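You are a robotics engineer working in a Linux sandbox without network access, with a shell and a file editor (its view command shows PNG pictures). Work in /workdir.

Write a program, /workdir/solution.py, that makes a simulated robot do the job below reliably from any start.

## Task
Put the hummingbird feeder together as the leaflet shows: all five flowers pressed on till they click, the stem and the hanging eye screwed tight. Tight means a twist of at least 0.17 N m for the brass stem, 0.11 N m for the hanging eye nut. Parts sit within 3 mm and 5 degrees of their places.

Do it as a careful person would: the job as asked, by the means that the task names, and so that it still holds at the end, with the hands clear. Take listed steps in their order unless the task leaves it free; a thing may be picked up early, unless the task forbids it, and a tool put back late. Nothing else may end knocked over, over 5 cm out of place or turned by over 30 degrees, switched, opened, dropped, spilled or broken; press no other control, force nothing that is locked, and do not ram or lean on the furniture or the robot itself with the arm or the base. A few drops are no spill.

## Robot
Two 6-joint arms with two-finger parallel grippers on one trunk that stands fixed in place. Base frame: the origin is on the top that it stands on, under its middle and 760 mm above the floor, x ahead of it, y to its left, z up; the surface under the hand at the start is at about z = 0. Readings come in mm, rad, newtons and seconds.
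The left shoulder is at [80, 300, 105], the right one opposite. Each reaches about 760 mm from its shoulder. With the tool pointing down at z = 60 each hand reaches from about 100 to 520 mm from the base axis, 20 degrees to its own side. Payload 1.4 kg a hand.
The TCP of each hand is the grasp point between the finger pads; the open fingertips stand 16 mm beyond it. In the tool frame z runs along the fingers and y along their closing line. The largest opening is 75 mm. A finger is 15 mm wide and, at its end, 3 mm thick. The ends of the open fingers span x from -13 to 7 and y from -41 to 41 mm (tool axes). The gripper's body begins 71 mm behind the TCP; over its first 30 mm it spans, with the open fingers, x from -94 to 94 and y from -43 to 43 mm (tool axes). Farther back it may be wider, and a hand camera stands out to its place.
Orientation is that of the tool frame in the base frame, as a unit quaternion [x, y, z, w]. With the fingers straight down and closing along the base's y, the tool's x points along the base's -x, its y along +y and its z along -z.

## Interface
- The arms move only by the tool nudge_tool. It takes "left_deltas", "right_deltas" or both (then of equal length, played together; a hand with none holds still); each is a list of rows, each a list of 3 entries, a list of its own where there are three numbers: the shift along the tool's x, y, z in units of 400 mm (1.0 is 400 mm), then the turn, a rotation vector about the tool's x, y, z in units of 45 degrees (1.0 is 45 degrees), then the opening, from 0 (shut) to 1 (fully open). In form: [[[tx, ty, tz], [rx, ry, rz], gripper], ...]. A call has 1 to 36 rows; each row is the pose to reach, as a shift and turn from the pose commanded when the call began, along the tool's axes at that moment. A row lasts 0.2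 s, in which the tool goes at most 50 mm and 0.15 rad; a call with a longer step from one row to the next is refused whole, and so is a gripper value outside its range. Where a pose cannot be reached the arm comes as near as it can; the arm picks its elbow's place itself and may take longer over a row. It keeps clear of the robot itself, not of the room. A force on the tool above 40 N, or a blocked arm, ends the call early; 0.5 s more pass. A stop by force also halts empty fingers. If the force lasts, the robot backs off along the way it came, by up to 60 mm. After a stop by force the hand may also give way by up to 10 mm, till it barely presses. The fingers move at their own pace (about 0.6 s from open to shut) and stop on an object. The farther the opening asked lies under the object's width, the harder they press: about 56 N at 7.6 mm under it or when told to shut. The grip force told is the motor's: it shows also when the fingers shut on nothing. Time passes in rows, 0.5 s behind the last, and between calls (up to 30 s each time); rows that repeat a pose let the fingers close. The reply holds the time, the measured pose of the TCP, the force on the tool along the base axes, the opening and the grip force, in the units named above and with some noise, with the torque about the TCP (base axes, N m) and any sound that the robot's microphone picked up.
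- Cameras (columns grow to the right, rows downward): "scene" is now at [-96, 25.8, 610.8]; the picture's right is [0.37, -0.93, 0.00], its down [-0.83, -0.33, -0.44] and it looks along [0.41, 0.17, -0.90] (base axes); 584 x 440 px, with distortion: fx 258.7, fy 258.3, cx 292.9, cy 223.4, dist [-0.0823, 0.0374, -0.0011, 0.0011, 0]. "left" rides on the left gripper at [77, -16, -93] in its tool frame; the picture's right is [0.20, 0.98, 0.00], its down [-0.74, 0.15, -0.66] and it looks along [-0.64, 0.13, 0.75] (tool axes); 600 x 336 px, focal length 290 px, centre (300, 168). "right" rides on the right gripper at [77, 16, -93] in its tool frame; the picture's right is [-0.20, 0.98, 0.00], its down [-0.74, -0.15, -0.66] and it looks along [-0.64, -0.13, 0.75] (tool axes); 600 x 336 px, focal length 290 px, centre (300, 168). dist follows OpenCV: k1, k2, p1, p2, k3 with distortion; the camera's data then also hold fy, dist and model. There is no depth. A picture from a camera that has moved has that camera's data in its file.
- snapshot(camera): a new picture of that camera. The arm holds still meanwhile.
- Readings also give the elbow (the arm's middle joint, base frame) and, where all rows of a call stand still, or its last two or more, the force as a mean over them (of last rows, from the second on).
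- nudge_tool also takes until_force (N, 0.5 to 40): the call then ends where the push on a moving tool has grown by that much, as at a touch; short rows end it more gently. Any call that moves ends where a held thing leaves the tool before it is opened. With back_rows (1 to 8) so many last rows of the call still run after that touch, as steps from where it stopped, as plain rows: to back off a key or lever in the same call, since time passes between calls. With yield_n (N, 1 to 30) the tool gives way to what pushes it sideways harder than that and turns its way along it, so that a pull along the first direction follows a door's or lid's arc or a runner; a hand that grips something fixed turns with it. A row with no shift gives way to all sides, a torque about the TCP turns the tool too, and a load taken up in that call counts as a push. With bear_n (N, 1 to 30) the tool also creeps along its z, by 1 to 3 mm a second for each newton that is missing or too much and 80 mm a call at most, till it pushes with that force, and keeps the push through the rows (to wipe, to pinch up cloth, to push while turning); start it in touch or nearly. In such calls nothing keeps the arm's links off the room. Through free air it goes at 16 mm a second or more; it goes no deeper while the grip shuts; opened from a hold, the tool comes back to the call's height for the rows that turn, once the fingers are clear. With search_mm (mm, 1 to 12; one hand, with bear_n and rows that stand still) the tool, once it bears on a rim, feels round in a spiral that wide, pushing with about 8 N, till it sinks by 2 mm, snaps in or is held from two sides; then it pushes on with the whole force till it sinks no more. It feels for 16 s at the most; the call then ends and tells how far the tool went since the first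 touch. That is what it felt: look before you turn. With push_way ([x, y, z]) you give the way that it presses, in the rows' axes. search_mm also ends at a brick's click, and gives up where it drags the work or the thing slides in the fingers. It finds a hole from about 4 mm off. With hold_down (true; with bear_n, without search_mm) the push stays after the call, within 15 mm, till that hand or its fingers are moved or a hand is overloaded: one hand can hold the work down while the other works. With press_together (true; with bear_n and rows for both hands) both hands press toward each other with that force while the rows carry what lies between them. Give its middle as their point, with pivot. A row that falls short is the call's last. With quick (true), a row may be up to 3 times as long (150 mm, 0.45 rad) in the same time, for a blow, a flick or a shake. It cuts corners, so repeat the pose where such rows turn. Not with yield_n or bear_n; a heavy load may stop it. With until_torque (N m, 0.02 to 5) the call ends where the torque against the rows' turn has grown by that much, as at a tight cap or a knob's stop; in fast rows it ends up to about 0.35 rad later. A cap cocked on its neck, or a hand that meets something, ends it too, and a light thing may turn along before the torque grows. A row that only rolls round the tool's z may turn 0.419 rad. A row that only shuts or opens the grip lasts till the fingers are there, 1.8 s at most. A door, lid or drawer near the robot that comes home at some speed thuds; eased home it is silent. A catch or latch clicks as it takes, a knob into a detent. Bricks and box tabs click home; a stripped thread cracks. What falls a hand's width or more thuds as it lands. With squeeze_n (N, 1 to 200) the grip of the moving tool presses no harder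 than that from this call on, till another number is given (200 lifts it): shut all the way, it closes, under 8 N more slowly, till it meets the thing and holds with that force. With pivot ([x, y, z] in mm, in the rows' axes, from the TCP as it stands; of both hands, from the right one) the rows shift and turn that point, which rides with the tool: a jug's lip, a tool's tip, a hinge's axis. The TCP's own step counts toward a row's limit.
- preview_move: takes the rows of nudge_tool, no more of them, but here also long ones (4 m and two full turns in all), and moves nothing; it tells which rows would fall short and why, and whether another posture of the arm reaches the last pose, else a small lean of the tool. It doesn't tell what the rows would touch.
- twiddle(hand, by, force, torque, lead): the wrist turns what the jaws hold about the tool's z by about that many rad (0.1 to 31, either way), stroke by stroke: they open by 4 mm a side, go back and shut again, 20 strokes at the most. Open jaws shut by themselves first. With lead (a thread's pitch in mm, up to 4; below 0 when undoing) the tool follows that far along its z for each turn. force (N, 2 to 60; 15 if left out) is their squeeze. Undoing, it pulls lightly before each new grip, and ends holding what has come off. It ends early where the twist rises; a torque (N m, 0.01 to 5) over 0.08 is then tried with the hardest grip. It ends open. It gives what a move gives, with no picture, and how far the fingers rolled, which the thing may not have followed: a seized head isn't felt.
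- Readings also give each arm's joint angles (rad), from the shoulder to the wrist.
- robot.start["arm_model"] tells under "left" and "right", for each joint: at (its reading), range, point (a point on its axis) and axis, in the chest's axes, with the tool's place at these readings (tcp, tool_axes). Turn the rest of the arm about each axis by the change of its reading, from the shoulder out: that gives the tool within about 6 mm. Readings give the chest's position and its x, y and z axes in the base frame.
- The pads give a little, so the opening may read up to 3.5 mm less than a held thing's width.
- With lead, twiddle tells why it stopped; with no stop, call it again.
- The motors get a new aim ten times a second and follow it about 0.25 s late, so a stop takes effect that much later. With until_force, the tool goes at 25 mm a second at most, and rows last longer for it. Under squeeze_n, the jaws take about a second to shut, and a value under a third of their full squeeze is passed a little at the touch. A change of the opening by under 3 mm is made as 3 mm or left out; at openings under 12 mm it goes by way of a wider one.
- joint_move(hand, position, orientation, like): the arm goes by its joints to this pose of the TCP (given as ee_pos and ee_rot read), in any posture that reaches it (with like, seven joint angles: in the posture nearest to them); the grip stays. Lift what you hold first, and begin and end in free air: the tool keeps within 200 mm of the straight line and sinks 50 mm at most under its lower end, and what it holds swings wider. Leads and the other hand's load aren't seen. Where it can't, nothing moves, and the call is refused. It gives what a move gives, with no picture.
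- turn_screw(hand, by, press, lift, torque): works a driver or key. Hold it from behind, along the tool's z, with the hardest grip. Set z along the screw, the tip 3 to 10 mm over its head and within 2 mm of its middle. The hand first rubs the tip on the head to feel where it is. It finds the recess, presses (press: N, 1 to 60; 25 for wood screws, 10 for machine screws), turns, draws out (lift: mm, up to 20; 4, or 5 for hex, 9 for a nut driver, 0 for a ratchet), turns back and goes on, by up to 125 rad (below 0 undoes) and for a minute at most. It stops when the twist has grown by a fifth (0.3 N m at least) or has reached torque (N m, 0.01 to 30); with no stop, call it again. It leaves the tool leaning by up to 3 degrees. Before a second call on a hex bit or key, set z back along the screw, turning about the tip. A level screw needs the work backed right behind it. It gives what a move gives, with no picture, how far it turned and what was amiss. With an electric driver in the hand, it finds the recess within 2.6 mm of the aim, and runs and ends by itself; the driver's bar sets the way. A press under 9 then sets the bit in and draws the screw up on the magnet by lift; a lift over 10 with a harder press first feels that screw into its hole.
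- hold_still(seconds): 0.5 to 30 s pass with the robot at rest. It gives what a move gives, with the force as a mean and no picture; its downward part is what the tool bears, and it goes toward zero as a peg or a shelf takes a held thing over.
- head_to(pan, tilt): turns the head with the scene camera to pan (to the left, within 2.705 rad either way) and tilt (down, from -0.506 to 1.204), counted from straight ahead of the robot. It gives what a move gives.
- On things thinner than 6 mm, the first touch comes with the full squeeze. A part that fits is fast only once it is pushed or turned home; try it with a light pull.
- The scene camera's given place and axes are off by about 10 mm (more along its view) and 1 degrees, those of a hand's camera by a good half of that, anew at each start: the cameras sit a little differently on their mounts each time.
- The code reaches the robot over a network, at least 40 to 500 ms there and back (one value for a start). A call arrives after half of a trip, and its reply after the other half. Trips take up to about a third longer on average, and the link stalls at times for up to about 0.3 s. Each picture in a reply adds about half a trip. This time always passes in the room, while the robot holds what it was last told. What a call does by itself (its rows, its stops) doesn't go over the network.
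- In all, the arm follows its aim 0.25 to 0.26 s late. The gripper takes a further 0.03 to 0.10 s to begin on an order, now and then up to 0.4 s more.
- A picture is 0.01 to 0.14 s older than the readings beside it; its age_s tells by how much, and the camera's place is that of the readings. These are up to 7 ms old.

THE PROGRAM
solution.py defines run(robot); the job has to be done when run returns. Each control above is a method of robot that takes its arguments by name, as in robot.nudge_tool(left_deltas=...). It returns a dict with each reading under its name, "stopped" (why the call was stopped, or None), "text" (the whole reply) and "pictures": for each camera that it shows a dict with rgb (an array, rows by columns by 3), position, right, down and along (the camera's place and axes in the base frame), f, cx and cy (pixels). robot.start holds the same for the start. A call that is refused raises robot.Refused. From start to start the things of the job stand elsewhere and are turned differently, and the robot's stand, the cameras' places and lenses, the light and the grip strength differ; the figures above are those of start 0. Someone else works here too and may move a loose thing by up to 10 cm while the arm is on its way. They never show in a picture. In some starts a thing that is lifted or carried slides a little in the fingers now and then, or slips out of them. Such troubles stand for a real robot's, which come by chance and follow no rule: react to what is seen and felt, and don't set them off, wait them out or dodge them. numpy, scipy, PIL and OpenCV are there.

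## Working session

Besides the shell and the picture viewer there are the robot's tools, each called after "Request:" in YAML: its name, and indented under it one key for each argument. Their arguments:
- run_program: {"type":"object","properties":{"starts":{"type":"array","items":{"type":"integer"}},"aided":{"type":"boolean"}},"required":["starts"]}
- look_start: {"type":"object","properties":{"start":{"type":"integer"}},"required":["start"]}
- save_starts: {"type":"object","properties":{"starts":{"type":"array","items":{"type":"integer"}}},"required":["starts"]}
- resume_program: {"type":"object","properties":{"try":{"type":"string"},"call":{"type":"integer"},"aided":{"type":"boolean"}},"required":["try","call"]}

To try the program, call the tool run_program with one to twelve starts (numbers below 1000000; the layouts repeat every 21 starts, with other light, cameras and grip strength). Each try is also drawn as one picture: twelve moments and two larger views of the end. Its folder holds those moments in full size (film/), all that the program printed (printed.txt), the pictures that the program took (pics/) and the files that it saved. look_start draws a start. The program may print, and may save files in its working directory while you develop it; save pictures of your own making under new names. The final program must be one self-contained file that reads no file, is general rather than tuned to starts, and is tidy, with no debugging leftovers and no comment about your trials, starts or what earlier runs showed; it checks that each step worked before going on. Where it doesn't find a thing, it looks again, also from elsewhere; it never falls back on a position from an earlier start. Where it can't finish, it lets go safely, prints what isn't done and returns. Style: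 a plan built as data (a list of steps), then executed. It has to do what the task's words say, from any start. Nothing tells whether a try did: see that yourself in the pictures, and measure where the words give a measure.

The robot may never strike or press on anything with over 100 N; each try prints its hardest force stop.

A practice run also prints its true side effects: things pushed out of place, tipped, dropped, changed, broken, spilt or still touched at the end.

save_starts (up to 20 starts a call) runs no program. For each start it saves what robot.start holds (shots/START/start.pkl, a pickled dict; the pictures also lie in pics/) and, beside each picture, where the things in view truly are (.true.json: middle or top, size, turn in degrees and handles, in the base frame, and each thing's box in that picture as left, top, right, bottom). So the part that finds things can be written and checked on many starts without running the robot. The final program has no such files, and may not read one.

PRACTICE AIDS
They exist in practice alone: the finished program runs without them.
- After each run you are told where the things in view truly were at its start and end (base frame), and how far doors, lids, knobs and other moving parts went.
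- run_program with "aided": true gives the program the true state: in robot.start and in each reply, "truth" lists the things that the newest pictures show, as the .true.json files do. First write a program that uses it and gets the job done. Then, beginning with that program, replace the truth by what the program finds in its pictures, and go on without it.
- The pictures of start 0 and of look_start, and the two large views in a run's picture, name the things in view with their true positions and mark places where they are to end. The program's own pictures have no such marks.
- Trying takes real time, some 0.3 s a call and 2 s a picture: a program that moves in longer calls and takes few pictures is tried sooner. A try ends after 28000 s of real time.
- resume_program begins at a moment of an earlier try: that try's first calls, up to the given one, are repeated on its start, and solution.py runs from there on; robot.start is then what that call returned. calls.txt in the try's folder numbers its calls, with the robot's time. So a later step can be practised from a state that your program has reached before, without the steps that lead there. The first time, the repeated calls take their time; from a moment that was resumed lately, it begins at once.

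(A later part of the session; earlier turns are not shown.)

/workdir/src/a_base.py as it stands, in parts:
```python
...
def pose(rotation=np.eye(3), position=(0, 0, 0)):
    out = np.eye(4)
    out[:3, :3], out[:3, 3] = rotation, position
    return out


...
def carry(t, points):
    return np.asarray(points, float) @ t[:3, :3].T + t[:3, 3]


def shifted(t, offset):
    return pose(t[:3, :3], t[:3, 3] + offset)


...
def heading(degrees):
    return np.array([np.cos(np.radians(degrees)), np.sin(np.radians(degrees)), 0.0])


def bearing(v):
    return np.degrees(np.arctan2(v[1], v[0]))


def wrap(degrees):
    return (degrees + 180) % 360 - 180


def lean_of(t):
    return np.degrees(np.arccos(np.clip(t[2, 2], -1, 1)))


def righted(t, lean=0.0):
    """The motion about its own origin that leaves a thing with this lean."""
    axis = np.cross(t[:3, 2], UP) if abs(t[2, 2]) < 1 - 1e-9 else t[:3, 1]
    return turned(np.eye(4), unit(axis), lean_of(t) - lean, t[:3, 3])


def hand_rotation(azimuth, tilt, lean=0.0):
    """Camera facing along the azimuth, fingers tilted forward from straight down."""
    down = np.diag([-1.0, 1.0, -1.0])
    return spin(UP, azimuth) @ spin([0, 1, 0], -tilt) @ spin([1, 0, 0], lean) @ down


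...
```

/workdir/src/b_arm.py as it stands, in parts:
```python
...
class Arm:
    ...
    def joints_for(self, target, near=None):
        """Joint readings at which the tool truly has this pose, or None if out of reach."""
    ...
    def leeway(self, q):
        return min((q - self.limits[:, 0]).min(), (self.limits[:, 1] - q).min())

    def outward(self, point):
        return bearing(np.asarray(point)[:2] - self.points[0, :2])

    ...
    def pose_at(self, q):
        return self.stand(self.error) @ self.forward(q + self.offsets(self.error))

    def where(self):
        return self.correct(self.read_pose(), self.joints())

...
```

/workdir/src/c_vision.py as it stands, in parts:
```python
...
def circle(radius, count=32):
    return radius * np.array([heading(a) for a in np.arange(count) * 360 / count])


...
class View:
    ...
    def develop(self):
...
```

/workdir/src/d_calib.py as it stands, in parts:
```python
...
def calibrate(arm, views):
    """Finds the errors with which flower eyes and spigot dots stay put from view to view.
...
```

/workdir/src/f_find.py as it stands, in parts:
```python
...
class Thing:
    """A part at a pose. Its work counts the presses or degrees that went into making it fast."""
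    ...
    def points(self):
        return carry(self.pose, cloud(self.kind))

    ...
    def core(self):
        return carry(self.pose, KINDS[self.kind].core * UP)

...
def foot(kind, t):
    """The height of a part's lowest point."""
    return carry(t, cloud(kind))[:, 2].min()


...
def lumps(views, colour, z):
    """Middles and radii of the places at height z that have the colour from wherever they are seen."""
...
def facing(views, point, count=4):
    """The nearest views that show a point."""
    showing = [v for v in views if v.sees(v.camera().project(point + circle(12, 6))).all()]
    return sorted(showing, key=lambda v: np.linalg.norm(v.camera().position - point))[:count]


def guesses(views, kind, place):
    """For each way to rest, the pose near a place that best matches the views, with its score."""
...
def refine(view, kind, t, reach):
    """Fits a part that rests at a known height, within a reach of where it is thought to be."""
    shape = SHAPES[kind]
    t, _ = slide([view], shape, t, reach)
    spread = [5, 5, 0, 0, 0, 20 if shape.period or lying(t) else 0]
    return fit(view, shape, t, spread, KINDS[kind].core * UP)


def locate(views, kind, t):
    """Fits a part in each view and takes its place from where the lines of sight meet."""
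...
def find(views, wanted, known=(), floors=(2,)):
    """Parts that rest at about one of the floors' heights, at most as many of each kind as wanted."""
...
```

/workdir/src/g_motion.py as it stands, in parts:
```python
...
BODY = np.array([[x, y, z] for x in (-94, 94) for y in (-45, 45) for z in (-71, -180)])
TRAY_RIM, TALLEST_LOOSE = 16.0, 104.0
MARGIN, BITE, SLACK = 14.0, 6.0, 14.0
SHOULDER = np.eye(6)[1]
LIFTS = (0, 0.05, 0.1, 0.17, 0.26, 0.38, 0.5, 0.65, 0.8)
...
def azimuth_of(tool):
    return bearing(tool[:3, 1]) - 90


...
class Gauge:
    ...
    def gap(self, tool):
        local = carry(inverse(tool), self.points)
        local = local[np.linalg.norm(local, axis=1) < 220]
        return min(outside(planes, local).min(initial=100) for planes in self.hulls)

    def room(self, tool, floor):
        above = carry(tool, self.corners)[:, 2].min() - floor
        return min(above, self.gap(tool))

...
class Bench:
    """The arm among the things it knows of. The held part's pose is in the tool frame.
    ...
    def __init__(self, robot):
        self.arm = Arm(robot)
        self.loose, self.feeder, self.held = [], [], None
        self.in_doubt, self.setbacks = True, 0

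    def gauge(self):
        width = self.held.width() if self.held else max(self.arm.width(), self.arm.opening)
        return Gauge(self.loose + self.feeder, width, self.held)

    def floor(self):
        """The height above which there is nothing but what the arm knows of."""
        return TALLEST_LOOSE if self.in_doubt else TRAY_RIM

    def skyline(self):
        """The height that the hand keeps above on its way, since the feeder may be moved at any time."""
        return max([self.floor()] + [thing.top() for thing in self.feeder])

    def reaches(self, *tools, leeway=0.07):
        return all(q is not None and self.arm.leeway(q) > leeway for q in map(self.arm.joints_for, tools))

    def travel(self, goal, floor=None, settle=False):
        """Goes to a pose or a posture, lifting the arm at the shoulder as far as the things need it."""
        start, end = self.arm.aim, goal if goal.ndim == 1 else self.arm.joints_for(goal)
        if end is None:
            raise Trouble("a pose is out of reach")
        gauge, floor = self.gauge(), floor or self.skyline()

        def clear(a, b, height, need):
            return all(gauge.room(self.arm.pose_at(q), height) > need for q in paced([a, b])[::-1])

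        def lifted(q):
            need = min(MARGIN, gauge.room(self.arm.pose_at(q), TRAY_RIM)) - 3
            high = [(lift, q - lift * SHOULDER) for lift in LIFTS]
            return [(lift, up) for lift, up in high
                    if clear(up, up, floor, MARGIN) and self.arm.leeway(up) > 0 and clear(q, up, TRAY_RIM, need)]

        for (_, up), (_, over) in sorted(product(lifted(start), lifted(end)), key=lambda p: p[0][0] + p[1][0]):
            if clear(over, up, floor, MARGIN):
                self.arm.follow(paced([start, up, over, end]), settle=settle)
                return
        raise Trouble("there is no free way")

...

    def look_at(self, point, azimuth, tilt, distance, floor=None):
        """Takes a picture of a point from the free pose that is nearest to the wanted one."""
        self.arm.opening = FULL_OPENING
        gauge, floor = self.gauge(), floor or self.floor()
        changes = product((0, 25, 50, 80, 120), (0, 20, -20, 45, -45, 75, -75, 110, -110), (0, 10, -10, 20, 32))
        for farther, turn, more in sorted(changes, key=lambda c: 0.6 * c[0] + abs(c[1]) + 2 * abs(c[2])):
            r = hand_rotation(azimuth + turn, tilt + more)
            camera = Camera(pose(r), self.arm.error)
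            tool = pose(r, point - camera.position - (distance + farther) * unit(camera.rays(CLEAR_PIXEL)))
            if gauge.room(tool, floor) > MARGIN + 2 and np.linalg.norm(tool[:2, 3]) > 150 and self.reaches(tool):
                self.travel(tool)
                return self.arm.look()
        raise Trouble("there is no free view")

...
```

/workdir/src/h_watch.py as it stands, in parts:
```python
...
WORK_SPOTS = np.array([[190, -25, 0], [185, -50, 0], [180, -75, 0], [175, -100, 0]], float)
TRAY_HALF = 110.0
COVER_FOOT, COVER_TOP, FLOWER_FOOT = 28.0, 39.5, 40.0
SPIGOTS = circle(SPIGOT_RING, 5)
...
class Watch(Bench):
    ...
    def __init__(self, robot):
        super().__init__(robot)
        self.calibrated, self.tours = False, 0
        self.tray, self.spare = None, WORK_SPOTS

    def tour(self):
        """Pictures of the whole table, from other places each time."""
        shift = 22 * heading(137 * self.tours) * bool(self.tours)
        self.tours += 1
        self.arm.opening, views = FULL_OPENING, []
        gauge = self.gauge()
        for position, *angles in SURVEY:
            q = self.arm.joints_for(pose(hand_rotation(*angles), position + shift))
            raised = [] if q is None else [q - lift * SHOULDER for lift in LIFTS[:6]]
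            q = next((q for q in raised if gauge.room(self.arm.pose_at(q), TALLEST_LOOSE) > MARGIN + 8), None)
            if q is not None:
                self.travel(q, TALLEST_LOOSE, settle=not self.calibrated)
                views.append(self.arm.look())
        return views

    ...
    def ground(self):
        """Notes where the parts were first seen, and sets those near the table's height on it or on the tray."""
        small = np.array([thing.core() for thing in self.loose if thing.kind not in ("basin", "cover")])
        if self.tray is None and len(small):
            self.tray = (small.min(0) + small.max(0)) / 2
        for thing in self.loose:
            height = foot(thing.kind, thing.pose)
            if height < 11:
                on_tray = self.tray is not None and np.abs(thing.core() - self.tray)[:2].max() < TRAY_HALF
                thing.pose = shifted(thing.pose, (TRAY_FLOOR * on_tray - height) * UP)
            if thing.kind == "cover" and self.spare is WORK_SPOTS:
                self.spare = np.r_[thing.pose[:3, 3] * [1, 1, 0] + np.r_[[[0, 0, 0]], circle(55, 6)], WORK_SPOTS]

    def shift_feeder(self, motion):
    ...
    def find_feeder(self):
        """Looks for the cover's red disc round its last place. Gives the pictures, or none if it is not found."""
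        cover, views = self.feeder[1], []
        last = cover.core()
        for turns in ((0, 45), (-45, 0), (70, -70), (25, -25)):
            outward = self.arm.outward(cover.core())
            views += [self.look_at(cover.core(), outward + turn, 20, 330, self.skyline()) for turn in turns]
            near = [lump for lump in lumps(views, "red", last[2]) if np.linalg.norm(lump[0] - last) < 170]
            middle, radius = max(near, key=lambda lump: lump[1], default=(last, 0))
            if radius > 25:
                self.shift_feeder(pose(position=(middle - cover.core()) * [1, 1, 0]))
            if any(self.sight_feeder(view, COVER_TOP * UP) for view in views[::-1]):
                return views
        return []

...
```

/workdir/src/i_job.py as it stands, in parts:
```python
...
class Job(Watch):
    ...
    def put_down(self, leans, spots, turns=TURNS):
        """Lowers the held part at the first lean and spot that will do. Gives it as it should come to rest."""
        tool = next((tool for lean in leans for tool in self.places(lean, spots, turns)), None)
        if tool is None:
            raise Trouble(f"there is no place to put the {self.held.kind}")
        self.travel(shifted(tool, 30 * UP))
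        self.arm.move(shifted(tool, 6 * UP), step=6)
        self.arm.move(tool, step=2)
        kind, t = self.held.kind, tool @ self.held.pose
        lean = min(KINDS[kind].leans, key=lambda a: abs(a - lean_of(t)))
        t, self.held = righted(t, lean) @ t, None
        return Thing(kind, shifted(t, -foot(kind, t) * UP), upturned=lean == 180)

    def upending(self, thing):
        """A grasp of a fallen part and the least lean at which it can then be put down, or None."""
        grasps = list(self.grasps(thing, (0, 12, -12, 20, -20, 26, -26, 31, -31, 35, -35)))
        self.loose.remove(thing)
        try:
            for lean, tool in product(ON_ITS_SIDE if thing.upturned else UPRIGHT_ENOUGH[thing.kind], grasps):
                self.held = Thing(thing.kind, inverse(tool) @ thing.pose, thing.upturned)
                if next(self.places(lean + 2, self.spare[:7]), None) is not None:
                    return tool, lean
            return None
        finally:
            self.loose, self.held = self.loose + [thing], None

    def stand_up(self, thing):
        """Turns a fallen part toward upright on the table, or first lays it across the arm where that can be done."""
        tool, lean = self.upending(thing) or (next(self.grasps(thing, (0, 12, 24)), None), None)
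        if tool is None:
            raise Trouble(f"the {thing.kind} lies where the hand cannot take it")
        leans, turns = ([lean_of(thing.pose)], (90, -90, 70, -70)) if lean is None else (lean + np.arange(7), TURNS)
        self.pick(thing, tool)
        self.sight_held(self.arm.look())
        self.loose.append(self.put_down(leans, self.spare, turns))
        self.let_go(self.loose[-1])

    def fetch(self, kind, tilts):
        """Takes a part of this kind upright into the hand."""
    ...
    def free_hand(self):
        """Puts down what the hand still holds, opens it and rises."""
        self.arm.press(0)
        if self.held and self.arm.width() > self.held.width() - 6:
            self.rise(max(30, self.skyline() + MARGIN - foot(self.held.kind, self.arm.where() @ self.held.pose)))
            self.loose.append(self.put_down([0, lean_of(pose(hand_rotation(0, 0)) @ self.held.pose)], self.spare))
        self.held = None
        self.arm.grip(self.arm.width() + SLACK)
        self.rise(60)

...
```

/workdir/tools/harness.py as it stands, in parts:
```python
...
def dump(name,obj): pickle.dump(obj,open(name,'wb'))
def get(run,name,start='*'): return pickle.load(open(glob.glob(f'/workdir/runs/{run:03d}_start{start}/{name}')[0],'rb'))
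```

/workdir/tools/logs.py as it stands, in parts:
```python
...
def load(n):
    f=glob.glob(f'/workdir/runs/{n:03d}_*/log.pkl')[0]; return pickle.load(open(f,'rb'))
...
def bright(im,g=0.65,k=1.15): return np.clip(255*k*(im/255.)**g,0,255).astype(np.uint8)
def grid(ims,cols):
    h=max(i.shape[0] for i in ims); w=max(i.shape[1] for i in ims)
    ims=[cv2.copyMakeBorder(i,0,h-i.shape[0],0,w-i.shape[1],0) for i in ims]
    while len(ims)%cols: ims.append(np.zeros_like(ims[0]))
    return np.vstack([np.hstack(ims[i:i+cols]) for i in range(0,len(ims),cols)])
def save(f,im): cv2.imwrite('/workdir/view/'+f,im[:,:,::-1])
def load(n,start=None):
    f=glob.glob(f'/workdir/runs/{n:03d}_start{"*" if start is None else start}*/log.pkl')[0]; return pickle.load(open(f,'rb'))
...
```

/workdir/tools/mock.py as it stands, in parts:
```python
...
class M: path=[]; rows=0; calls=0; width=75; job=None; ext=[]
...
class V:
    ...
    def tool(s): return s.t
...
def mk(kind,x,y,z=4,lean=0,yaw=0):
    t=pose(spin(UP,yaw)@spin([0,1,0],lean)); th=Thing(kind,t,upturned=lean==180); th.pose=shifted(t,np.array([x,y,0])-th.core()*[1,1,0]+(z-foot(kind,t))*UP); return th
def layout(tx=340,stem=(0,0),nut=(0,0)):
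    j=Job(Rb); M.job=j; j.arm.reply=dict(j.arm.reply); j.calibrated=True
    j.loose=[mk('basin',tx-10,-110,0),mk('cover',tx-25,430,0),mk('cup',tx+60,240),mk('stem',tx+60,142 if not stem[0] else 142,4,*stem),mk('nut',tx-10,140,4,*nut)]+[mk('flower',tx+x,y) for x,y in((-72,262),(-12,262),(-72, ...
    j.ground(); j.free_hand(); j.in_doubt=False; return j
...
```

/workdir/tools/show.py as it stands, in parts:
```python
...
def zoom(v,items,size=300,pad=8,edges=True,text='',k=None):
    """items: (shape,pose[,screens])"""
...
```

```bash
cd /workdir; cat > /tmp/up.py <<'E'
import sys; sys.path.insert(0,'/workdir/tools')
from mock import *
def desc(j,t):
    f=t[:3,2]; az=azimuth_of(t); return 'az%+4.0f tilt%+3.0f'%(wrap(az-j.arm.outward(t[:3,3])),np.degrees(np.arctan2(f@heading(az),-f[2])))
_pick=Bench.pick
def pick(s,th,tool): M.txt+=' | pick '+desc(s,tool); _pick(s,th,tool)
Bench.pick=pick
_pd=Job.put_down
def pd(s,*a):
    h=s.held; r=_pd(s,*a); t=s.arm.where(); M.txt+=' put '+desc(s,t)+' lean %.0f at %s'%(lean_of(t@h.pose),r.core()[:2].round()); return r
Job.put_down=pd
kind,lean=sys.argv[1],float(sys.argv[2])
for tx,x,y in eval(sys.argv[3]):
  for yaw in range(0,360,45):
    j=layout(tx); 
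    sp=j.spare; 
    j.loose=[t for t in j.loose if t.kind in ('cup','nut','stem') and t.kind!=kind and (kind=='flower' or kind=='stem' and np.linalg.norm(t.core()[:2]-[x,y])>75)]+[mk(kind,x,y,4,lean,yaw)]
    j.feeder=[mk('basin',190,-25,0),mk('cover',190,-25,28)]; M.txt=''; M.ext=[]; t0=time.time()
    try: j.fetch(kind,(12,18))
    except Trouble as e: M.txt+=' TROUBLE '+str(e)
    E=np.array(M.ext or [np.zeros(6)]); print(tx,yaw,M.txt,'ext',E[:,:2].min(0).round(),E[:,3:5].max(0).round(),'%.0fs'%(time.time()-t0))
E
python3 /tmp/up.py stem 92 "((340,370,170),(240,270,170))" > /tmp/u1.txt 2>&1 & python3 /tmp/up.py nut 90 "((340,330,140),(240,230,140))" > /tmp/u2.txt 2>&1; wait; cat /tmp/u1.txt /tmp/u2.txt
```

```text
Traceback (most recent call last):
  File "/tmp/up.py", line 2, in <module>
    from mock import *
  File "/workdir/tools/mock.py", line 52
    for tx,move ineval(sys.argv[1]):
                ^^^^^^
SyntaxError: invalid syntax
Traceback (most recent call last):
  File "/tmp/up.py", line 2, in <module>
    from mock import *
  File "/workdir/tools/mock.py", line 52
    for tx,move ineval(sys.argv[1]):
                ^^^^^^
SyntaxError: invalid syntax
```

```bash
cd /workdir; sed -i 's/move ineval/move in eval/' tools/mock.py
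(python3 tools/mock.py "((340,(70,-70)),(240,(35,-93)),(340,(-60,-70)))" > /tmp/m1.txt 2>&1 &  python3 tools/mock.py "((340,(95,20)),(340,(0,40)),(340,(-70,60)))" > /tmp/m2.txt 2>&1; wait; cat /tmp/m1.txt /tmp/m2.txt | grep -v "rows")
python3 /tmp/up.py stem 92 "((340,370,170),(240,270,170))" > /tmp/u1.txt 2>&1 & python3 /tmp/up.py nut 90 "((340,330,140),(240,230,140))" > /tmp/u2.txt 2>&1; wait; cat /tmp/u1.txt /tmp/u2.txt
```

```text
== 340 (70, -70)
   sweep [ 65. -65.] tilt 18
   sweep [ 55. -55.] tilt 25
extent [ 102.   -186.6    -5.02] [461.2  512.78 130.  ]
== 240 (35, -93)
   sweep [ 60. -60.] tilt 18
TROUBLE screw the hanging eye tight there is no free way
['<module>', 'do', 'set_on', 'travel']
Trouble while withdrawing the hand: there is no free way
extent [  51.84 -202.87   -5.02] [426.69 517.27 130.  ]
== 340 (-60, -70)
   sweep [ 80. -80.] tilt 12
   sweep [ 55. -55.] tilt 18
extent [  30.   -204.72   -5.02] [472.59 512.78 130.  ]
== 340 (95, 20)
   sweep [ 95. -90.] tilt 12
   sweep [ 65. -65.] tilt 18
extent [ 102.   -186.6    -5.02] [472.59 512.78 130.  ]
== 340 (0, 40)
   sweep [ 110. -110.] tilt 12
   sweep [ 75. -70.] tilt 12
TROUBLE screw the hanging eye tight there is no free view
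['<module>', 'find_feeder', 'look_at']
extent [  67.01 -186.6    -5.02] [482.6  512.78 130.  ]
== 340 (-70, 60)
   sweep [ 110. -110.] tilt 12
   sweep [ 75. -75.] tilt 12
TROUBLE screw the hanging eye tight there is no free view
['<module>', 'find_feeder', 'look_at']
extent [  21.75 -186.6    -5.02] [482.6  512.78 130.  ]
340 0  | pick az +20 tilt +0 put az +79 tilt -0 lean 92 at [311. 437.] | pick az +78 tilt-35 put az  -0 tilt+57 lean 0 at [315. 430.] | pick az  +0 tilt+12 ext [103. 103.] [515. 668.] 2s
340 45  TROUBLE the stem lies where the hand cannot take it ext [0. 0.] [0. 0.] 0s
340 90  TROUBLE the stem lies where the hand cannot take it ext [0. 0.] [0. 0.] 0s
340 135  | pick az -26 tilt+35 put az -88 tilt-57 lean 0 at [260. 430.] | pick az  -6 tilt+12 ext [142. 144.] [413. 481.] 2s
340 180  | pick az +27 tilt+35 put az -88 tilt-57 lean 0 at [260. 430.] | pick az  +6 tilt+12 ext [134.  99.] [413. 482.] 2s
340 225  | pick az +77 tilt+35 put az -88 tilt-57 lean 0 at [260. 430.] | pick az  +6 tilt+12 ext [146. -29.] [413. 482.] 2s
340 270  | pick az -60 tilt +0 put az +79 tilt -0 lean 92 at [311. 437.] | pick az +78 tilt-35 put az  -0 tilt+57 lean 0 at [315. 430.] | pick az  -0 tilt+12 ext [103.  25.] [439. 668.] 2s
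340 315  | pick az -19 tilt +0 put az +79 tilt -0 lean 92 at [311. 437.] | pick az +78 tilt-35 put az  -0 tilt+57 lean 0 at [315. 430.] | pick az  +0 tilt+12 ext [103.  35.] [504. 668.] 2s
240 0  | pick az +27 tilt +0 put az +74 tilt -0 lean 92 at [210. 436.] | pick az +73 tilt-35 TROUBLE there is no free way ext [ 23. 102.] [415. 646.] 2s
240 45  TROUBLE the stem lies where the hand cannot take it ext [0. 0.] [0. 0.] 0s
240 90  TROUBLE the stem lies where the hand cannot take it ext [0. 0.] [0. 0.] 0s
240 135  | pick az -17 tilt+35 put az -88 tilt-57 lean 0 at [215. 430.] | pick az  -6 tilt+12 ext [ 71. 144.] [399. 481.] 2s
240 180  | pick az +40 tilt+35 put az -88 tilt-57 lean 0 at [215. 430.] | pick az  +6 tilt+12 ext [ 34. 101.] [398. 480.] 2s
240 225  | pick az +89 tilt+26 put az +90 tilt-59 lean 7 at [215. 430.] | pick az  +6 tilt+12 ext [49. 17.] [399. 617.] 3s
240 270  | pick az -49 tilt +0 put az +74 tilt -0 lean 92 at [210. 436.] | pick az +73 tilt-35 TROUBLE there is no free way ext [23. 25.] [401. 646.] 2s
240 315  | pick az -11 tilt +0 put az +74 tilt -0 lean 92 at [210. 436.] | pick az +73 tilt-35 TROUBLE there is no free way ext [23. 35.] [404. 646.] 2s
340 0  | pick az +30 tilt +0 put az +88 tilt +0 lean 90 at [312. 436.] | pick az -93 tilt+31 put az +45 tilt-37 lean 22 at [260. 430.] | pick az +45 tilt+12 ext [173.  72.] [428. 622.] 4s
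340 45  | pick az +75 tilt-31 put az  -0 tilt+37 lean 22 at [315. 430.] | pick az  +0 tilt+12 ext [128.  40.] [488. 511.] 2s
340 90  | pick az -60 tilt+31 put az +45 tilt-37 lean 22 at [260. 430.] | pick az +45 tilt+12 ext [186. 102.] [404. 622.] 3s
340 135  | pick az -15 tilt+31 put az +45 tilt-37 lean 22 at [260. 430.] | pick az +45 tilt+12 ext [170.  80.] [401. 622.] 2s
340 180  | pick az +31 tilt+31 put az +45 tilt-37 lean 22 at [260. 430.] | pick az +45 tilt+12 ext [149.  71.] [400. 622.] 2s
340 225  | pick az +77 tilt+31 put az +45 tilt-37 lean 22 at [260. 430.] | pick az +45 tilt+12 ext [170. -19.] [400. 622.] 3s
340 270  | pick az -58 tilt-31 put az  -0 tilt+37 lean 22 at [315. 430.] | pick az  -0 tilt+12 ext [128. -40.] [407. 511.] 2s
340 315  | pick az -14 tilt +0 put az +88 tilt +0 lean 90 at [312. 436.] | pick az -93 tilt+31 put az +45 tilt-37 lean 22 at [260. 430.] | pick az +45 tilt+12 ext [173.  38.] [430. 622.] 4s
240 0  | pick az +42 tilt-31 put az  -0 tilt+37 lean 22 at [215. 430.] | pick az  +0 tilt+12 ext [43. 71.] [409. 515.] 2s
240 45  | pick az -93 tilt+31 put az  -0 tilt-37 lean 22 at [160. 430.] | pick az  +0 tilt+12 ext [55. 80.] [400. 606.] 2s
240 90  | pick az -48 tilt+31 put az  -0 tilt-37 lean 22 at [160. 430.] | pick az  +0 tilt+12 ext [ 55. 101.] [400. 606.] 2s
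240 135  | pick az  -2 tilt+31 put az  -0 tilt-37 lean 22 at [160. 430.] | pick az  +0 tilt+12 ext [55. 79.] [399. 606.] 2s
240 180  | pick az +44 tilt+31 put az  -0 tilt-37 lean 22 at [160. 430.] | pick az  -0 tilt+12 ext [49. 72.] [398. 606.] 2s
240 225  | pick az +90 tilt+26 put az  -0 tilt-36 lean 28 at [160. 430.] | pick az  -0 tilt+12 ext [55. 19.] [399. 604.] 2s
240 270  | pick az -46 tilt-26 put az  -0 tilt+36 lean 28 at [215. 430.] | pick az  -0 tilt+12 ext [45.  4.] [400. 515.] 2s
240 315  | pick az  -2 tilt-26 put az  -0 tilt+36 lean 28 at [215. 430.] | pick az  -0 tilt+12 ext [45. 12.] [400. 515.] 2s
```

```bash
cd /workdir; cat > /tmp/d.py <<'E'
import sys,json; sys.path.insert(0,'/workdir/tools')
from mock import *
j=layout(340); a=j.arm; print(np.degrees(a.limits).round())
for r in (140,170,200,250,330):
    q=a.joints_for(pose(hand_rotation(-40,12),a.points[0]*[1,1,0]+r*heading(-40)+40*UP))
    if q is None: print(r,None); continue
    print(r,np.degrees(q).round(),[(a.pose_at(q-.4*w)[:3,3]-a.pose_at(q)[:3,3]).round() for w in np.eye(6)[1:4]])
for z in (150,186,216,250):
  for tilt in (-10,0,10,20,30,40):
    rs=[r for r in range(60,520,10) if j.reaches(pose(hand_rotation(-70,tilt),a.points[0]*[1,1,0]+r*heading(-70)+z*UP))]
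    print(z,tilt,rs[:1],rs[-1:],end=' | ')
  print()
for s in (0,7,9):
    T=json.load(open(glob.glob(f'/workdir/shots/{s}/pics/*scene.true.json')[0]))
    for t in T:
        if any(k in t['name'] for k in('leaflet','press','rice','jug','bowl')): print(s,t['name'],t['centre'],t.get('size'),t.get('yaw'),t.get('tilt'),t.get('foot_top_z'))
for s in range(21):
    T=json.load(open(glob.glob(f'/workdir/shots/{s}/pics/*scene.true.json')[0]))
    print(s,[(t['name'][-4:],t['centre'],t['yaw'],t['tilt']) for t in T if t['tilt']>10 and 'leaf' not in t['name']])
E
python3 /tmp/d.py
cat > /tmp/o.py <<'E'
import sys,json; sys.path.insert(0,'/workdir/tools')
from logs import *
ims=[]
for s in (0,7,9,13):
    p=pickle.load(open(f'/workdir/shots/{s}/start.pkl','rb'))['pictures']['scene']
    X,Y=np.meshgrid(np.arange(760,-80,-2.),np.arange(860,-420,-2.),indexing='ij')
    P=np.stack([X,Y,0*X],-1)-p['position']; x,y,z=(P@np.array(p[k]) for k in('right','down','along')); x,y=x/z,y/z; r=x*x+y*y; k=1+p['dist'][0]*r+p['dist'][1]*r*r
    im=bright(cv2.remap(p['rgb'],(p['cx']+p['f']*x*k).astype('f4'),(p['cy']+p['f']*y*k).astype('f4'),1))
    for yy in (560,660): cv2.line(im,((860-yy)//2,0),((860-yy)//2,420),(0,255,255))
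    cv2.line(im,(0,130),(640,130),(0,255,255)); ims.append(im)
save('o.png',grid(ims,2))
E
python3 /tmp/o.py
```

```text
[[-148.  173.]
 [ -88.  118.]
 [   2.  175.]
 [ -88.   88.]
 [   2.  178.]
 [-118.  118.]]
140 [ 39. -30. 145.  53.  89.  -0.] [array([ 12., -11.,  52.]), array([ 72., -61., 122.]), array([ 73., -60.,  22.])]
170 [ 39. -22. 141.  49.  89.  -0.] [array([10., -9., 64.]), array([ 77., -65., 122.]), array([ 73., -60.,  22.])]
200 [ 40. -15. 136.  47.  89.  -0.] [array([ 8., -8., 76.]), array([ 80., -68., 122.]), array([ 73., -60.,  22.])]
250 [ 40.  -3. 126.  45.  89.  -0.] [array([ 5., -5., 95.]), array([ 83., -70., 121.]), array([ 73., -60.,  22.])]
330 [ 40.  14. 108.  46.  89.  -0.] [array([ -0.,  -2., 126.]), array([ 80., -69., 122.]), array([ 73., -61.,  22.])]
150 -10 [] [] | 150 0 [150] [300] | 150 10 [110] [410] | 150 20 [90] [480] | 150 30 [70] [510] | 150 40 [80] [510] | 
186 -10 [] [] | 186 0 [] [] | 186 10 [170] [340] | 186 20 [120] [450] | 186 30 [90] [510] | 186 40 [90] [510] | 
216 -10 [] [] | 216 0 [] [] | 216 10 [] [] | 216 20 [170] [400] | 216 30 [120] [480] | 216 40 [90] [510] | 
250 -10 [] [] | 250 0 [] [] | 250 10 [] [] | 250 20 [] [] | 250 30 [160] [440] | 250 40 [120] [510] | Traceback (most recent call last):
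  File "/tmp/d.py", line 16, in <module>
    if any(k in t['name'] for k in('leaflet','press','rice','jug','bowl')): print(s,t['name'],t['centre'],t.get('size'),t.get('yaw'),t.get('tilt'),t.get('foot_top_z'))
       ~~~^^^^^^^^^^^^^^^^^^^^^^^^^^^^^^^^^^^^^^^^^^^^^^^^^^^^^^^^^^^^^^^^
  File "/tmp/d.py", line 16, in <genexpr>
    if any(k in t['name'] for k in('leaflet','press','rice','jug','bowl')): print(s,t['name'],t['centre'],t.get('size'),t.get('yaw'),t.get('tilt'),t.get('foot_top_z'))
                ~^^^^^^^^
TypeError: string indices must be integers, not 'str'
```

View /workdir/view/o.png

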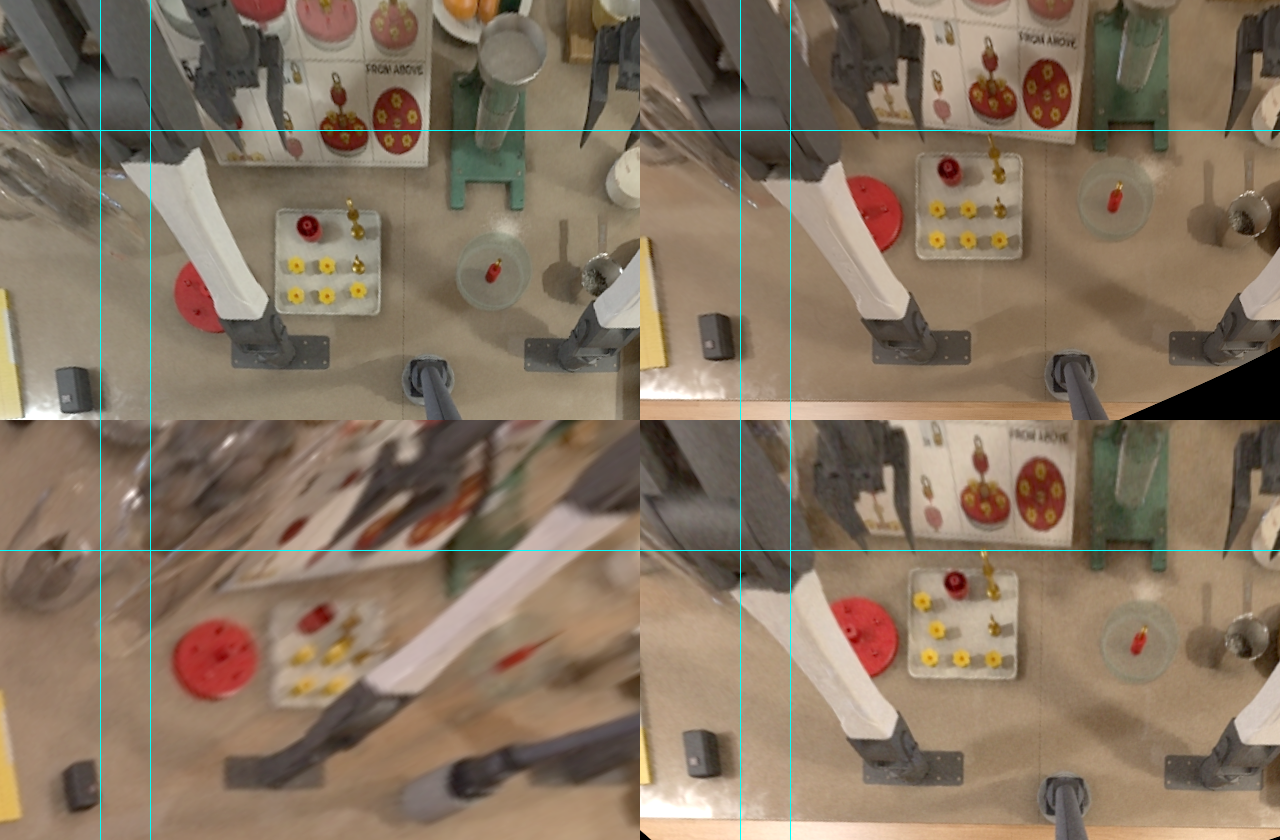

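```bash
cd /workdir; python3 - <<'E'
import json,glob
def T(s):
    t=json.load(open(glob.glob(f'/workdir/shots/{s}/pics/*scene.true.json')[0])); return t if isinstance(t,list) else t['things']
for s in range(21):
    print(s,[(t['name'][-7:],t['centre'],t.get('yaw'),t.get('tilt'))+((t.get('size'),) if 'leaf' in t['name'] else ()) for t in T(s) if (t.get('tilt') or 0)>10 or 'leaf' in t['name']])
E
python3 - <<'E'
def sub(f,a,b):
    s=open(f).read(); assert s.count(a)==1,(f,a,s.count(a)); open(f,'w').write(s.replace(a,b))
g='/workdir/src/g_motion.py'
sub(g,'SHOULDER = np.eye(6)[1]','SHOULDER, ELBOW = np.eye(6)[1:3]')
sub(g,'''            high = [(lift, q - lift * SHOULDER) for lift in LIFTS]
            return [(lift, up) for lift, up in high
''','''            high = [(lift, q - lift * SHOULDER) for lift in LIFTS] + [(0.5 + lift, q - lift * ELBOW) for lift in LIFTS]
            return [(cost, up) for cost, up in high
''')
sub(g,'lifting the arm at the shoulder as far as','lifting the arm at the shoulder or elbow as far as')
sub(g,'distance, floor=None):','distance, berth=MARGIN):')
sub(g,'gauge, floor = self.gauge(), floor or self.floor()','gauge = self.gauge()')
sub(g,'''            if gauge.room(tool, floor) > MARGIN + 2 and np.linalg.norm(tool[:2, 3]) > 150 and self.reaches(tool):
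''','''            if gauge.room(tool, self.floor()) > MARGIN + 2 and gauge.gap(tool) > berth and self.reaches(tool):
''')
sub(g,'''        return all(q is not None and self.arm.leeway(q) > leeway for q in map(self.arm.joints_for, tools))
''','''        postures = (self.arm.joints_for(tool) if self.in_bounds(tool) else None for tool in tools)
        return all(q is not None and self.arm.leeway(q) > leeway for q in postures)

    def in_bounds(self, tool):
        """Whether the hand is clear of the trunk, of what stands at the left and of the leaflet behind the tray."""
        x, y, z = carry(tool, BODY).T
        before_leaflet = self.tray is None or (x - 0.6 * z).max() < self.tray[0] + TRAY_HALF + 10
        return before_leaflet and y.max() < 600 and np.linalg.norm(carry(tool, [0, 0, -70])[:2]) > 95
''')
sub(g,'self.loose, self.feeder, self.held = [], [], None','self.loose, self.feeder, self.held, self.tray = [], [], None, None')
sub(g,'TRAY_RIM, TALLEST_LOOSE = 16.0, 104.0','TRAY_HALF, TRAY_RIM, TALLEST_LOOSE = 110.0, 16.0, 104.0')
h='/workdir/src/h_watch.py'
sub(h,'TRAY_HALF = 110.0\n','')
sub(h,'20, 330, self.skyline()) for','20, 330, berth=90) for')
sub(h,'''        self.calibrated, self.tours = False, 0
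        self.tray, self.spare = None, WORK_SPOTS
''','''        self.calibrated, self.tours, self.cover_spot = False, 0, None
''')
sub(h,'''            if thing.kind == "cover" and self.spare is WORK_SPOTS:
                self.spare = np.r_[thing.pose[:3, 3] * [1, 1, 0] + np.r_[[[0, 0, 0]], circle(55, 6)], WORK_SPOTS]
''','''            if thing.kind == "cover" and self.cover_spot is None:
                self.cover_spot = thing.pose[:3, 3] * [1, 1, 0]

    def spare_spots(self, kind):
        """Where a part may be put aside: in the tray if it is small, where the cover lay, or where the work is."""
        spots = [] if self.cover_spot is None else [self.cover_spot, *(self.cover_spot + circle(55, 6))]
        if self.tray is not None and kind not in ("basin", "cover"):
            grid = [np.r_[self.tray[:2] + offset, TRAY_FLOOR] for offset in product((0, -45, 45), repeat=2)]
            return grid + spots
        return spots + list(WORK_SPOTS)
''')
j='/workdir/src/i_job.py'
sub(j,'self.spare[:7]','self.spare_spots(thing.kind)')
sub(j,'self.put_down(leans, self.spare, turns)','self.put_down(leans, self.spare_spots(thing.kind), turns)')
sub(j,'''            self.loose.append(self.put_down([0, lean_of(pose(hand_rotation(0, 0)) @ self.held.pose)], self.spare))
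''','''            leans = [0, lean_of(pose(hand_rotation(0, 0)) @ self.held.pose)]
            self.loose.append(self.put_down(leans, self.spare_spots(self.held.kind)))
''')
sub(j,'''        kind, t = self.held.kind, tool @ self.held.pose
        lean = min(KINDS[kind].leans, key=lambda a: abs(a - lean_of(t)))
        t, self.held = righted(t, lean) @ t, None
        return Thing(kind, shifted(t, -foot(kind, t) * UP), upturned=lean == 180)
''','''        kind, t, self.held = self.held.kind, tool @ self.held.pose, None
        lean = min(KINDS[kind].leans, key=lambda a: abs(a - lean_of(t)))
        resting = righted(t, lean) @ t
        return Thing(kind, shifted(resting, (foot(kind, t) - foot(kind, resting)) * UP), upturned=lean == 180)
''')
E
sed -i 's/    sp=j.spare; //' /tmp/up.py
cat > /tmp/rec.py <<'E'
# survey results with the present code on stored views
import sys; sys.path.insert(0,'/workdir/tools')
from show import *
for a in sys.argv[1:]:
    run,start=map(int,a.split(':')); d=get(run,'views.pkl',start); arm,views=d[0],d[1]; arm.error=USUAL_ERROR
    for v in views: v.arm=arm; v.develop()
    n=calibrate(arm,views); t0=time.time()
    things=find(views,Counter({k:v.count for k,v in KINDS.items()}))
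    print(a,n,len(things),[(t.kind,t.core().round(),round(lean_of(t.pose)),round(bearing(t.pose[:3,2]))) for t in things if lean_of(t.pose)>5],'%.0fs'%(time.time()-t0),[round(foot(t.kind,t.pose)) for t in things])
    dump(f'/tmp/things{start}.pkl',[(t.kind,t.pose) for t in things])
E
python3 /tmp/rec.py 27:1 27:2 28:9 28:0 > /tmp/r1.txt 2>&1 & python3 /tmp/rec.py 28:14 28:16 28:17 28:19 > /tmp/r2.txt 2>&1; wait; cat /tmp/r1.txt /tmp/r2.txt
```

```text
0 [('leaflet', [535.0, 214.0, 133.0], -89.0, 0, [420.0, 193.0, 265.0])]
1 [('ss stem', [404.0, 167.0, 15.0], 125.0, 92), ('leaflet', [597.0, 194.0, 133.0], -97.0, 0, [420.0, 193.0, 265.0])]
2 [('ss stem', [395.0, 172.0, 15.0], -120.0, 92), ('eye nut', [401.0, 115.0, 16.0], -96.0, 90), ('leaflet', [594.0, 208.0, 133.0], -88.0, 0, [420.0, 193.0, 265.0])]
3 [('leaflet', [567.0, 210.0, 133.0], -89.0, 0, [420.0, 193.0, 265.0])]
4 [('leaflet', [618.0, 208.0, 133.0], -84.0, 0, [420.0, 193.0, 265.0])]
5 [('leaflet', [613.0, 199.0, 133.0], -88.0, 0, [420.0, 193.0, 265.0])]
6 [('leaflet', [583.0, 208.0, 133.0], -87.0, 0, [420.0, 193.0, 265.0])]
7 [('leaflet', [589.0, 190.0, 133.0], -97.0, 0, [420.0, 193.0, 265.0])]
8 [('eye nut', [318.0, 129.0, 16.0], -80.0, 90), ('leaflet', [571.0, 214.0, 133.0], -88.0, 0, [420.0, 193.0, 265.0])]
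9 [('ss stem', [337.0, 170.0, 15.0], -20.0, 92), ('leaflet', [552.0, 211.0, 133.0], -82.0, 0, [420.0, 193.0, 265.0])]
10 [('eye nut', [354.0, 135.0, 16.0], 127.0, 90), ('leaflet', [613.0, 212.0, 133.0], -84.0, 0, [420.0, 193.0, 265.0])]
11 [('ss stem', [294.0, 163.0, 15.0], 64.0, 92), ('leaflet', [512.0, 219.0, 133.0], -90.0, 0, [420.0, 193.0, 265.0])]
12 [('leaflet', [596.0, 213.0, 133.0], -86.0, 0, [420.0, 193.0, 265.0])]
13 [('leaflet', [604.0, 199.0, 133.0], -92.0, 0, [420.0, 193.0, 265.0])]
14 [('eye nut', [350.0, 123.0, 16.0], 122.0, 90), ('leaflet', [573.0, 222.0, 133.0], -91.0, 0, [420.0, 193.0, 265.0])]
15 [('ss stem', [407.0, 189.0, 16.0], 20.0, 91), ('leaflet', [618.0, 204.0, 133.0], -84.0, 0, [420.0, 193.0, 265.0])]
16 [('ss stem', [370.0, 166.0, 15.0], 104.0, 92), ('leaflet', [589.0, 213.0, 133.0], -85.0, 0, [420.0, 193.0, 265.0])]
17 [('eye nut', [322.0, 128.0, 16.0], 109.0, 90), ('leaflet', [606.0, 206.0, 133.0], -91.0, 0, [420.0, 193.0, 265.0])]
18 [('leaflet', [599.0, 189.0, 133.0], -87.0, 0, [420.0, 193.0, 265.0])]
19 [('leaflet', [556.0, 207.0, 133.0], -86.0, 0, [420.0, 193.0, 265.0])]
20 [('leaflet', [537.0, 202.0, 133.0], -91.0, 0, [420.0, 193.0, 265.0])]
27:1 63 10 [('stem', array([419., 135.,  15.]), 92, 126)] 3s [4, 4, 4, 3, 4, 2, 3, 3, 6, -2]
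27:2 57 9 [('stem', array([416., 210.,  14.]), 92, -120)] 3s [4, 4, 3, 2, 3, -4, 4, 4, 2]
28:9 61 10 [('stem', array([304., 189.,  16.]), 92, -20)] 3s [3, 5, 4, 3, 3, 3, 6, -2, 3, 4]
28:0 46 10 [] 3s [3, 3, 4, 4, 4, 5, 4, 8, 8, -1]
28:14 64 10 [('nut', array([337., 112.,  15.]), 90, 32)] 2s [3, 2, 2, 3, 4, 3, 4, 6, -2, 3]
28:16 64 10 [('stem', array([393., 132.,  14.]), 92, 106)] 3s [3, 3, 3, 3, 3, 5, 1, 2, 2, -1]
28:17 59 10 [('nut', array([299., 124.,  15.]), 90, 20)] 3s [4, 4, 3, 3, 3, 3, 5, 3, -2, 3]
28:19 63 9 [] 3s [3, 4, 4, 4, 3, 4, -1, 4, 3]
```

```bash
cd /workdir; cat > /tmp/rec2.py <<'E'
import sys; sys.path.insert(0,'/workdir/tools')
from show import *
ims=[]
for a in sys.argv[1:]:
    run,start=map(int,a.split(':')); d=get(run,'views.pkl',start); arm,views=d[0],d[1]; arm.error=USUAL_ERROR
    for v in views: v.arm=arm; v.develop()
    n=calibrate(arm,views)
    T=d[2]; T=T.values() if isinstance(T,dict) else T
    nut=[t for t in T if t['name']=='hanging eye nut'][0]; print(a,len(views),nut['centre'],nut['yaw'],nut['tilt'])
    for middle,radius in lumps(views,'yellow',13):
        if np.linalg.norm((middle-nut['centre'])[:2])<35:
            near=facing(views,middle); print(' lump',middle,radius)
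            for sc,kind,t in sorted([g for k in('nut','stem','flower') for g in guesses(near,k,middle-11*UP)],key=lambda g:-g[0])[:5]:
                f=locate(near,kind,t); print('   ',kind,round(sc,1),round(lean_of(t)),'%.2f'%f.support,Thing(kind,f.pose).core(),round(foot(kind,f.pose),1))
            sc,kind,t=max(guesses(near,'nut',middle-11*UP),key=lambda g:g[0])
            for v in near:
                f=refine(v,'nut',t,4); ims.append(zoom(v,[(SHAPES['nut'],f.pose)],250,14,text='%.2f'%f.support))
save('o.png',grid(ims,4))
E
python3 /tmp/rec2.py 27:2 28:19
```

```text
Traceback (most recent call last):
  File "/tmp/rec2.py", line 9, in <module>
    nut=[t for t in T if t['name']=='hanging eye nut'][0]; print(a,len(views),nut['centre'],nut['yaw'],nut['tilt'])
                         ~^^^^^^^^
KeyError: 'name'
```

View /workdir/view/o.png

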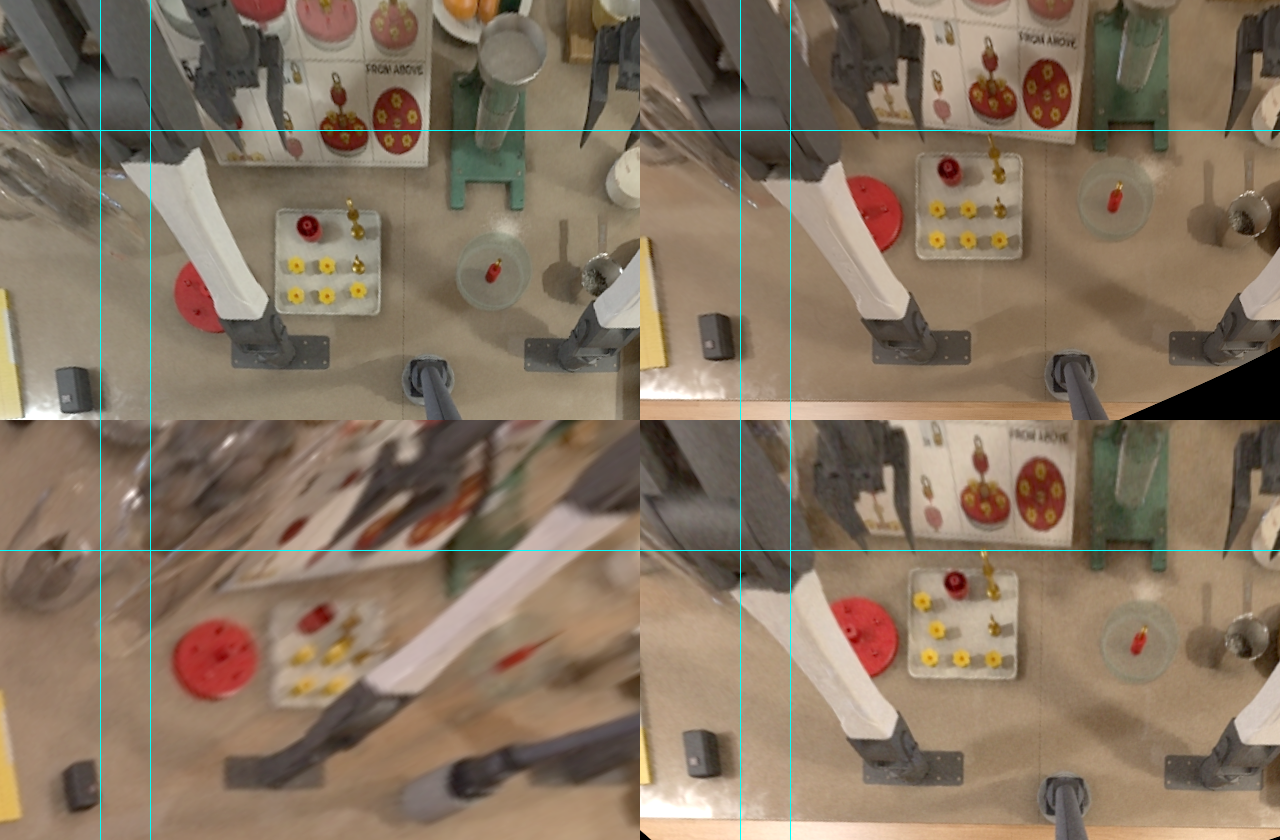

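```bash
cd /workdir; sed -i "s/    T=d\[2\]; T=T.values() if isinstance(T,dict) else T/    T=d[2]; T=[dict(t,name=k if isinstance(k,str) else k[0]) for k,t in T.items()] if isinstance(T,dict) else T/; s/t\['name'\]=='hanging eye nut'/t['name'].startswith('hanging eye nut')/" /tmp/rec2.py; python3 /tmp/rec2.py 27:2 28:19 || python3 -c "
import sys; sys.path.insert(0,'tools')
from show import *
d=get(27,'views.pkl',2); print(type(d[2]),str(d[2])[:600])"
```

```text
<class 'dict'> {'basin': {'name': 'feeder basin', 'centre': [336.0, -116.0, 35.0], 'size': [148.0, 148.0, 69.0], 'yaw': 100.0, 'tilt': 0, 'foot_top_z': [0.0, 69.0]}, 'cover': {'name': 'feeder cover', 'centre': [293.0, 447.0, 15.0], 'size': [158.0, 158.0, 30.0], 'yaw': 165.0, 'tilt': 0, 'foot_top_z': [0.0, 30.0]}, 'cup': {'name': 'ant moat cup', 'centre': [394.0, 275.0, 18.0], 'size': [46.0, 44.0, 28.0], 'yaw': -64.0, 'tilt': 0, 'foot_top_z': [4.0, 32.0]}, 'flowers': {(268.0, 262.0, 13.0): {'name': 'yellow flower port', 'centre': [268.0, 262.0, 13.0], 'size': [32.0, 32.0, 17.0], 'yaw': 0.0, 'tilt': 0, 'foot_tTraceback (most recent call last):
  File "/tmp/rec2.py", line 9, in <module>
    nut=[t for t in T if t['name'].startswith('hanging eye nut')][0]; print(a,len(views),nut['centre'],nut['yaw'],nut['tilt'])
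        ~~~~~~~~~~~~~~~~~~~~~~~~~~~~~~~~~~~~~~~~~~~~~~~~~~~~~~~~~^^^
IndexError: list index out of range
```

```bash
cd /workdir; sed -i "s/    nut=\[t for t in T if.*\[0\];/    nut=d[2]['nut'];/; /T=d\[2\]; T=/d" /tmp/rec2.py; python3 /tmp/rec2.py 27:2 28:19
```

```text
27:2 19 [401.0, 115.0, 16.0] -96.0 90
 lump [412. 116.  13.] 10.537202
    flower 7.3 66 0.42 [411.4  119.69  18.06] 4.4
    flower 4.1 0 0.36 [419.6  113.22   9.06] -0.9
    stem 3.7 92 0.34 [420.13 115.96   9.92] -2.9
    nut 3.6 90 0.44 [416.16 116.26  14.28] 1.2
    flower 3.6 180 0.46 [413.85 116.3   10.17] 3.7
28:19 19 [303.0, 137.0, 16.0] -114.0 90
 lump [310. 132.  13.] 11.096713
    flower 9.0 66 0.46 [310.88 132.73  15.72] 2.1
    nut 6.6 0 0.42 [312.87 132.23  12.7 ] 5.7
    flower 5.8 180 0.39 [308.95 133.71  12.78] 6.3
    nut 4.9 90 0.37 [310.68 132.99  15.67] 2.6
    flower 3.9 0 0.38 [309.11 128.92   8.47] -1.5
```

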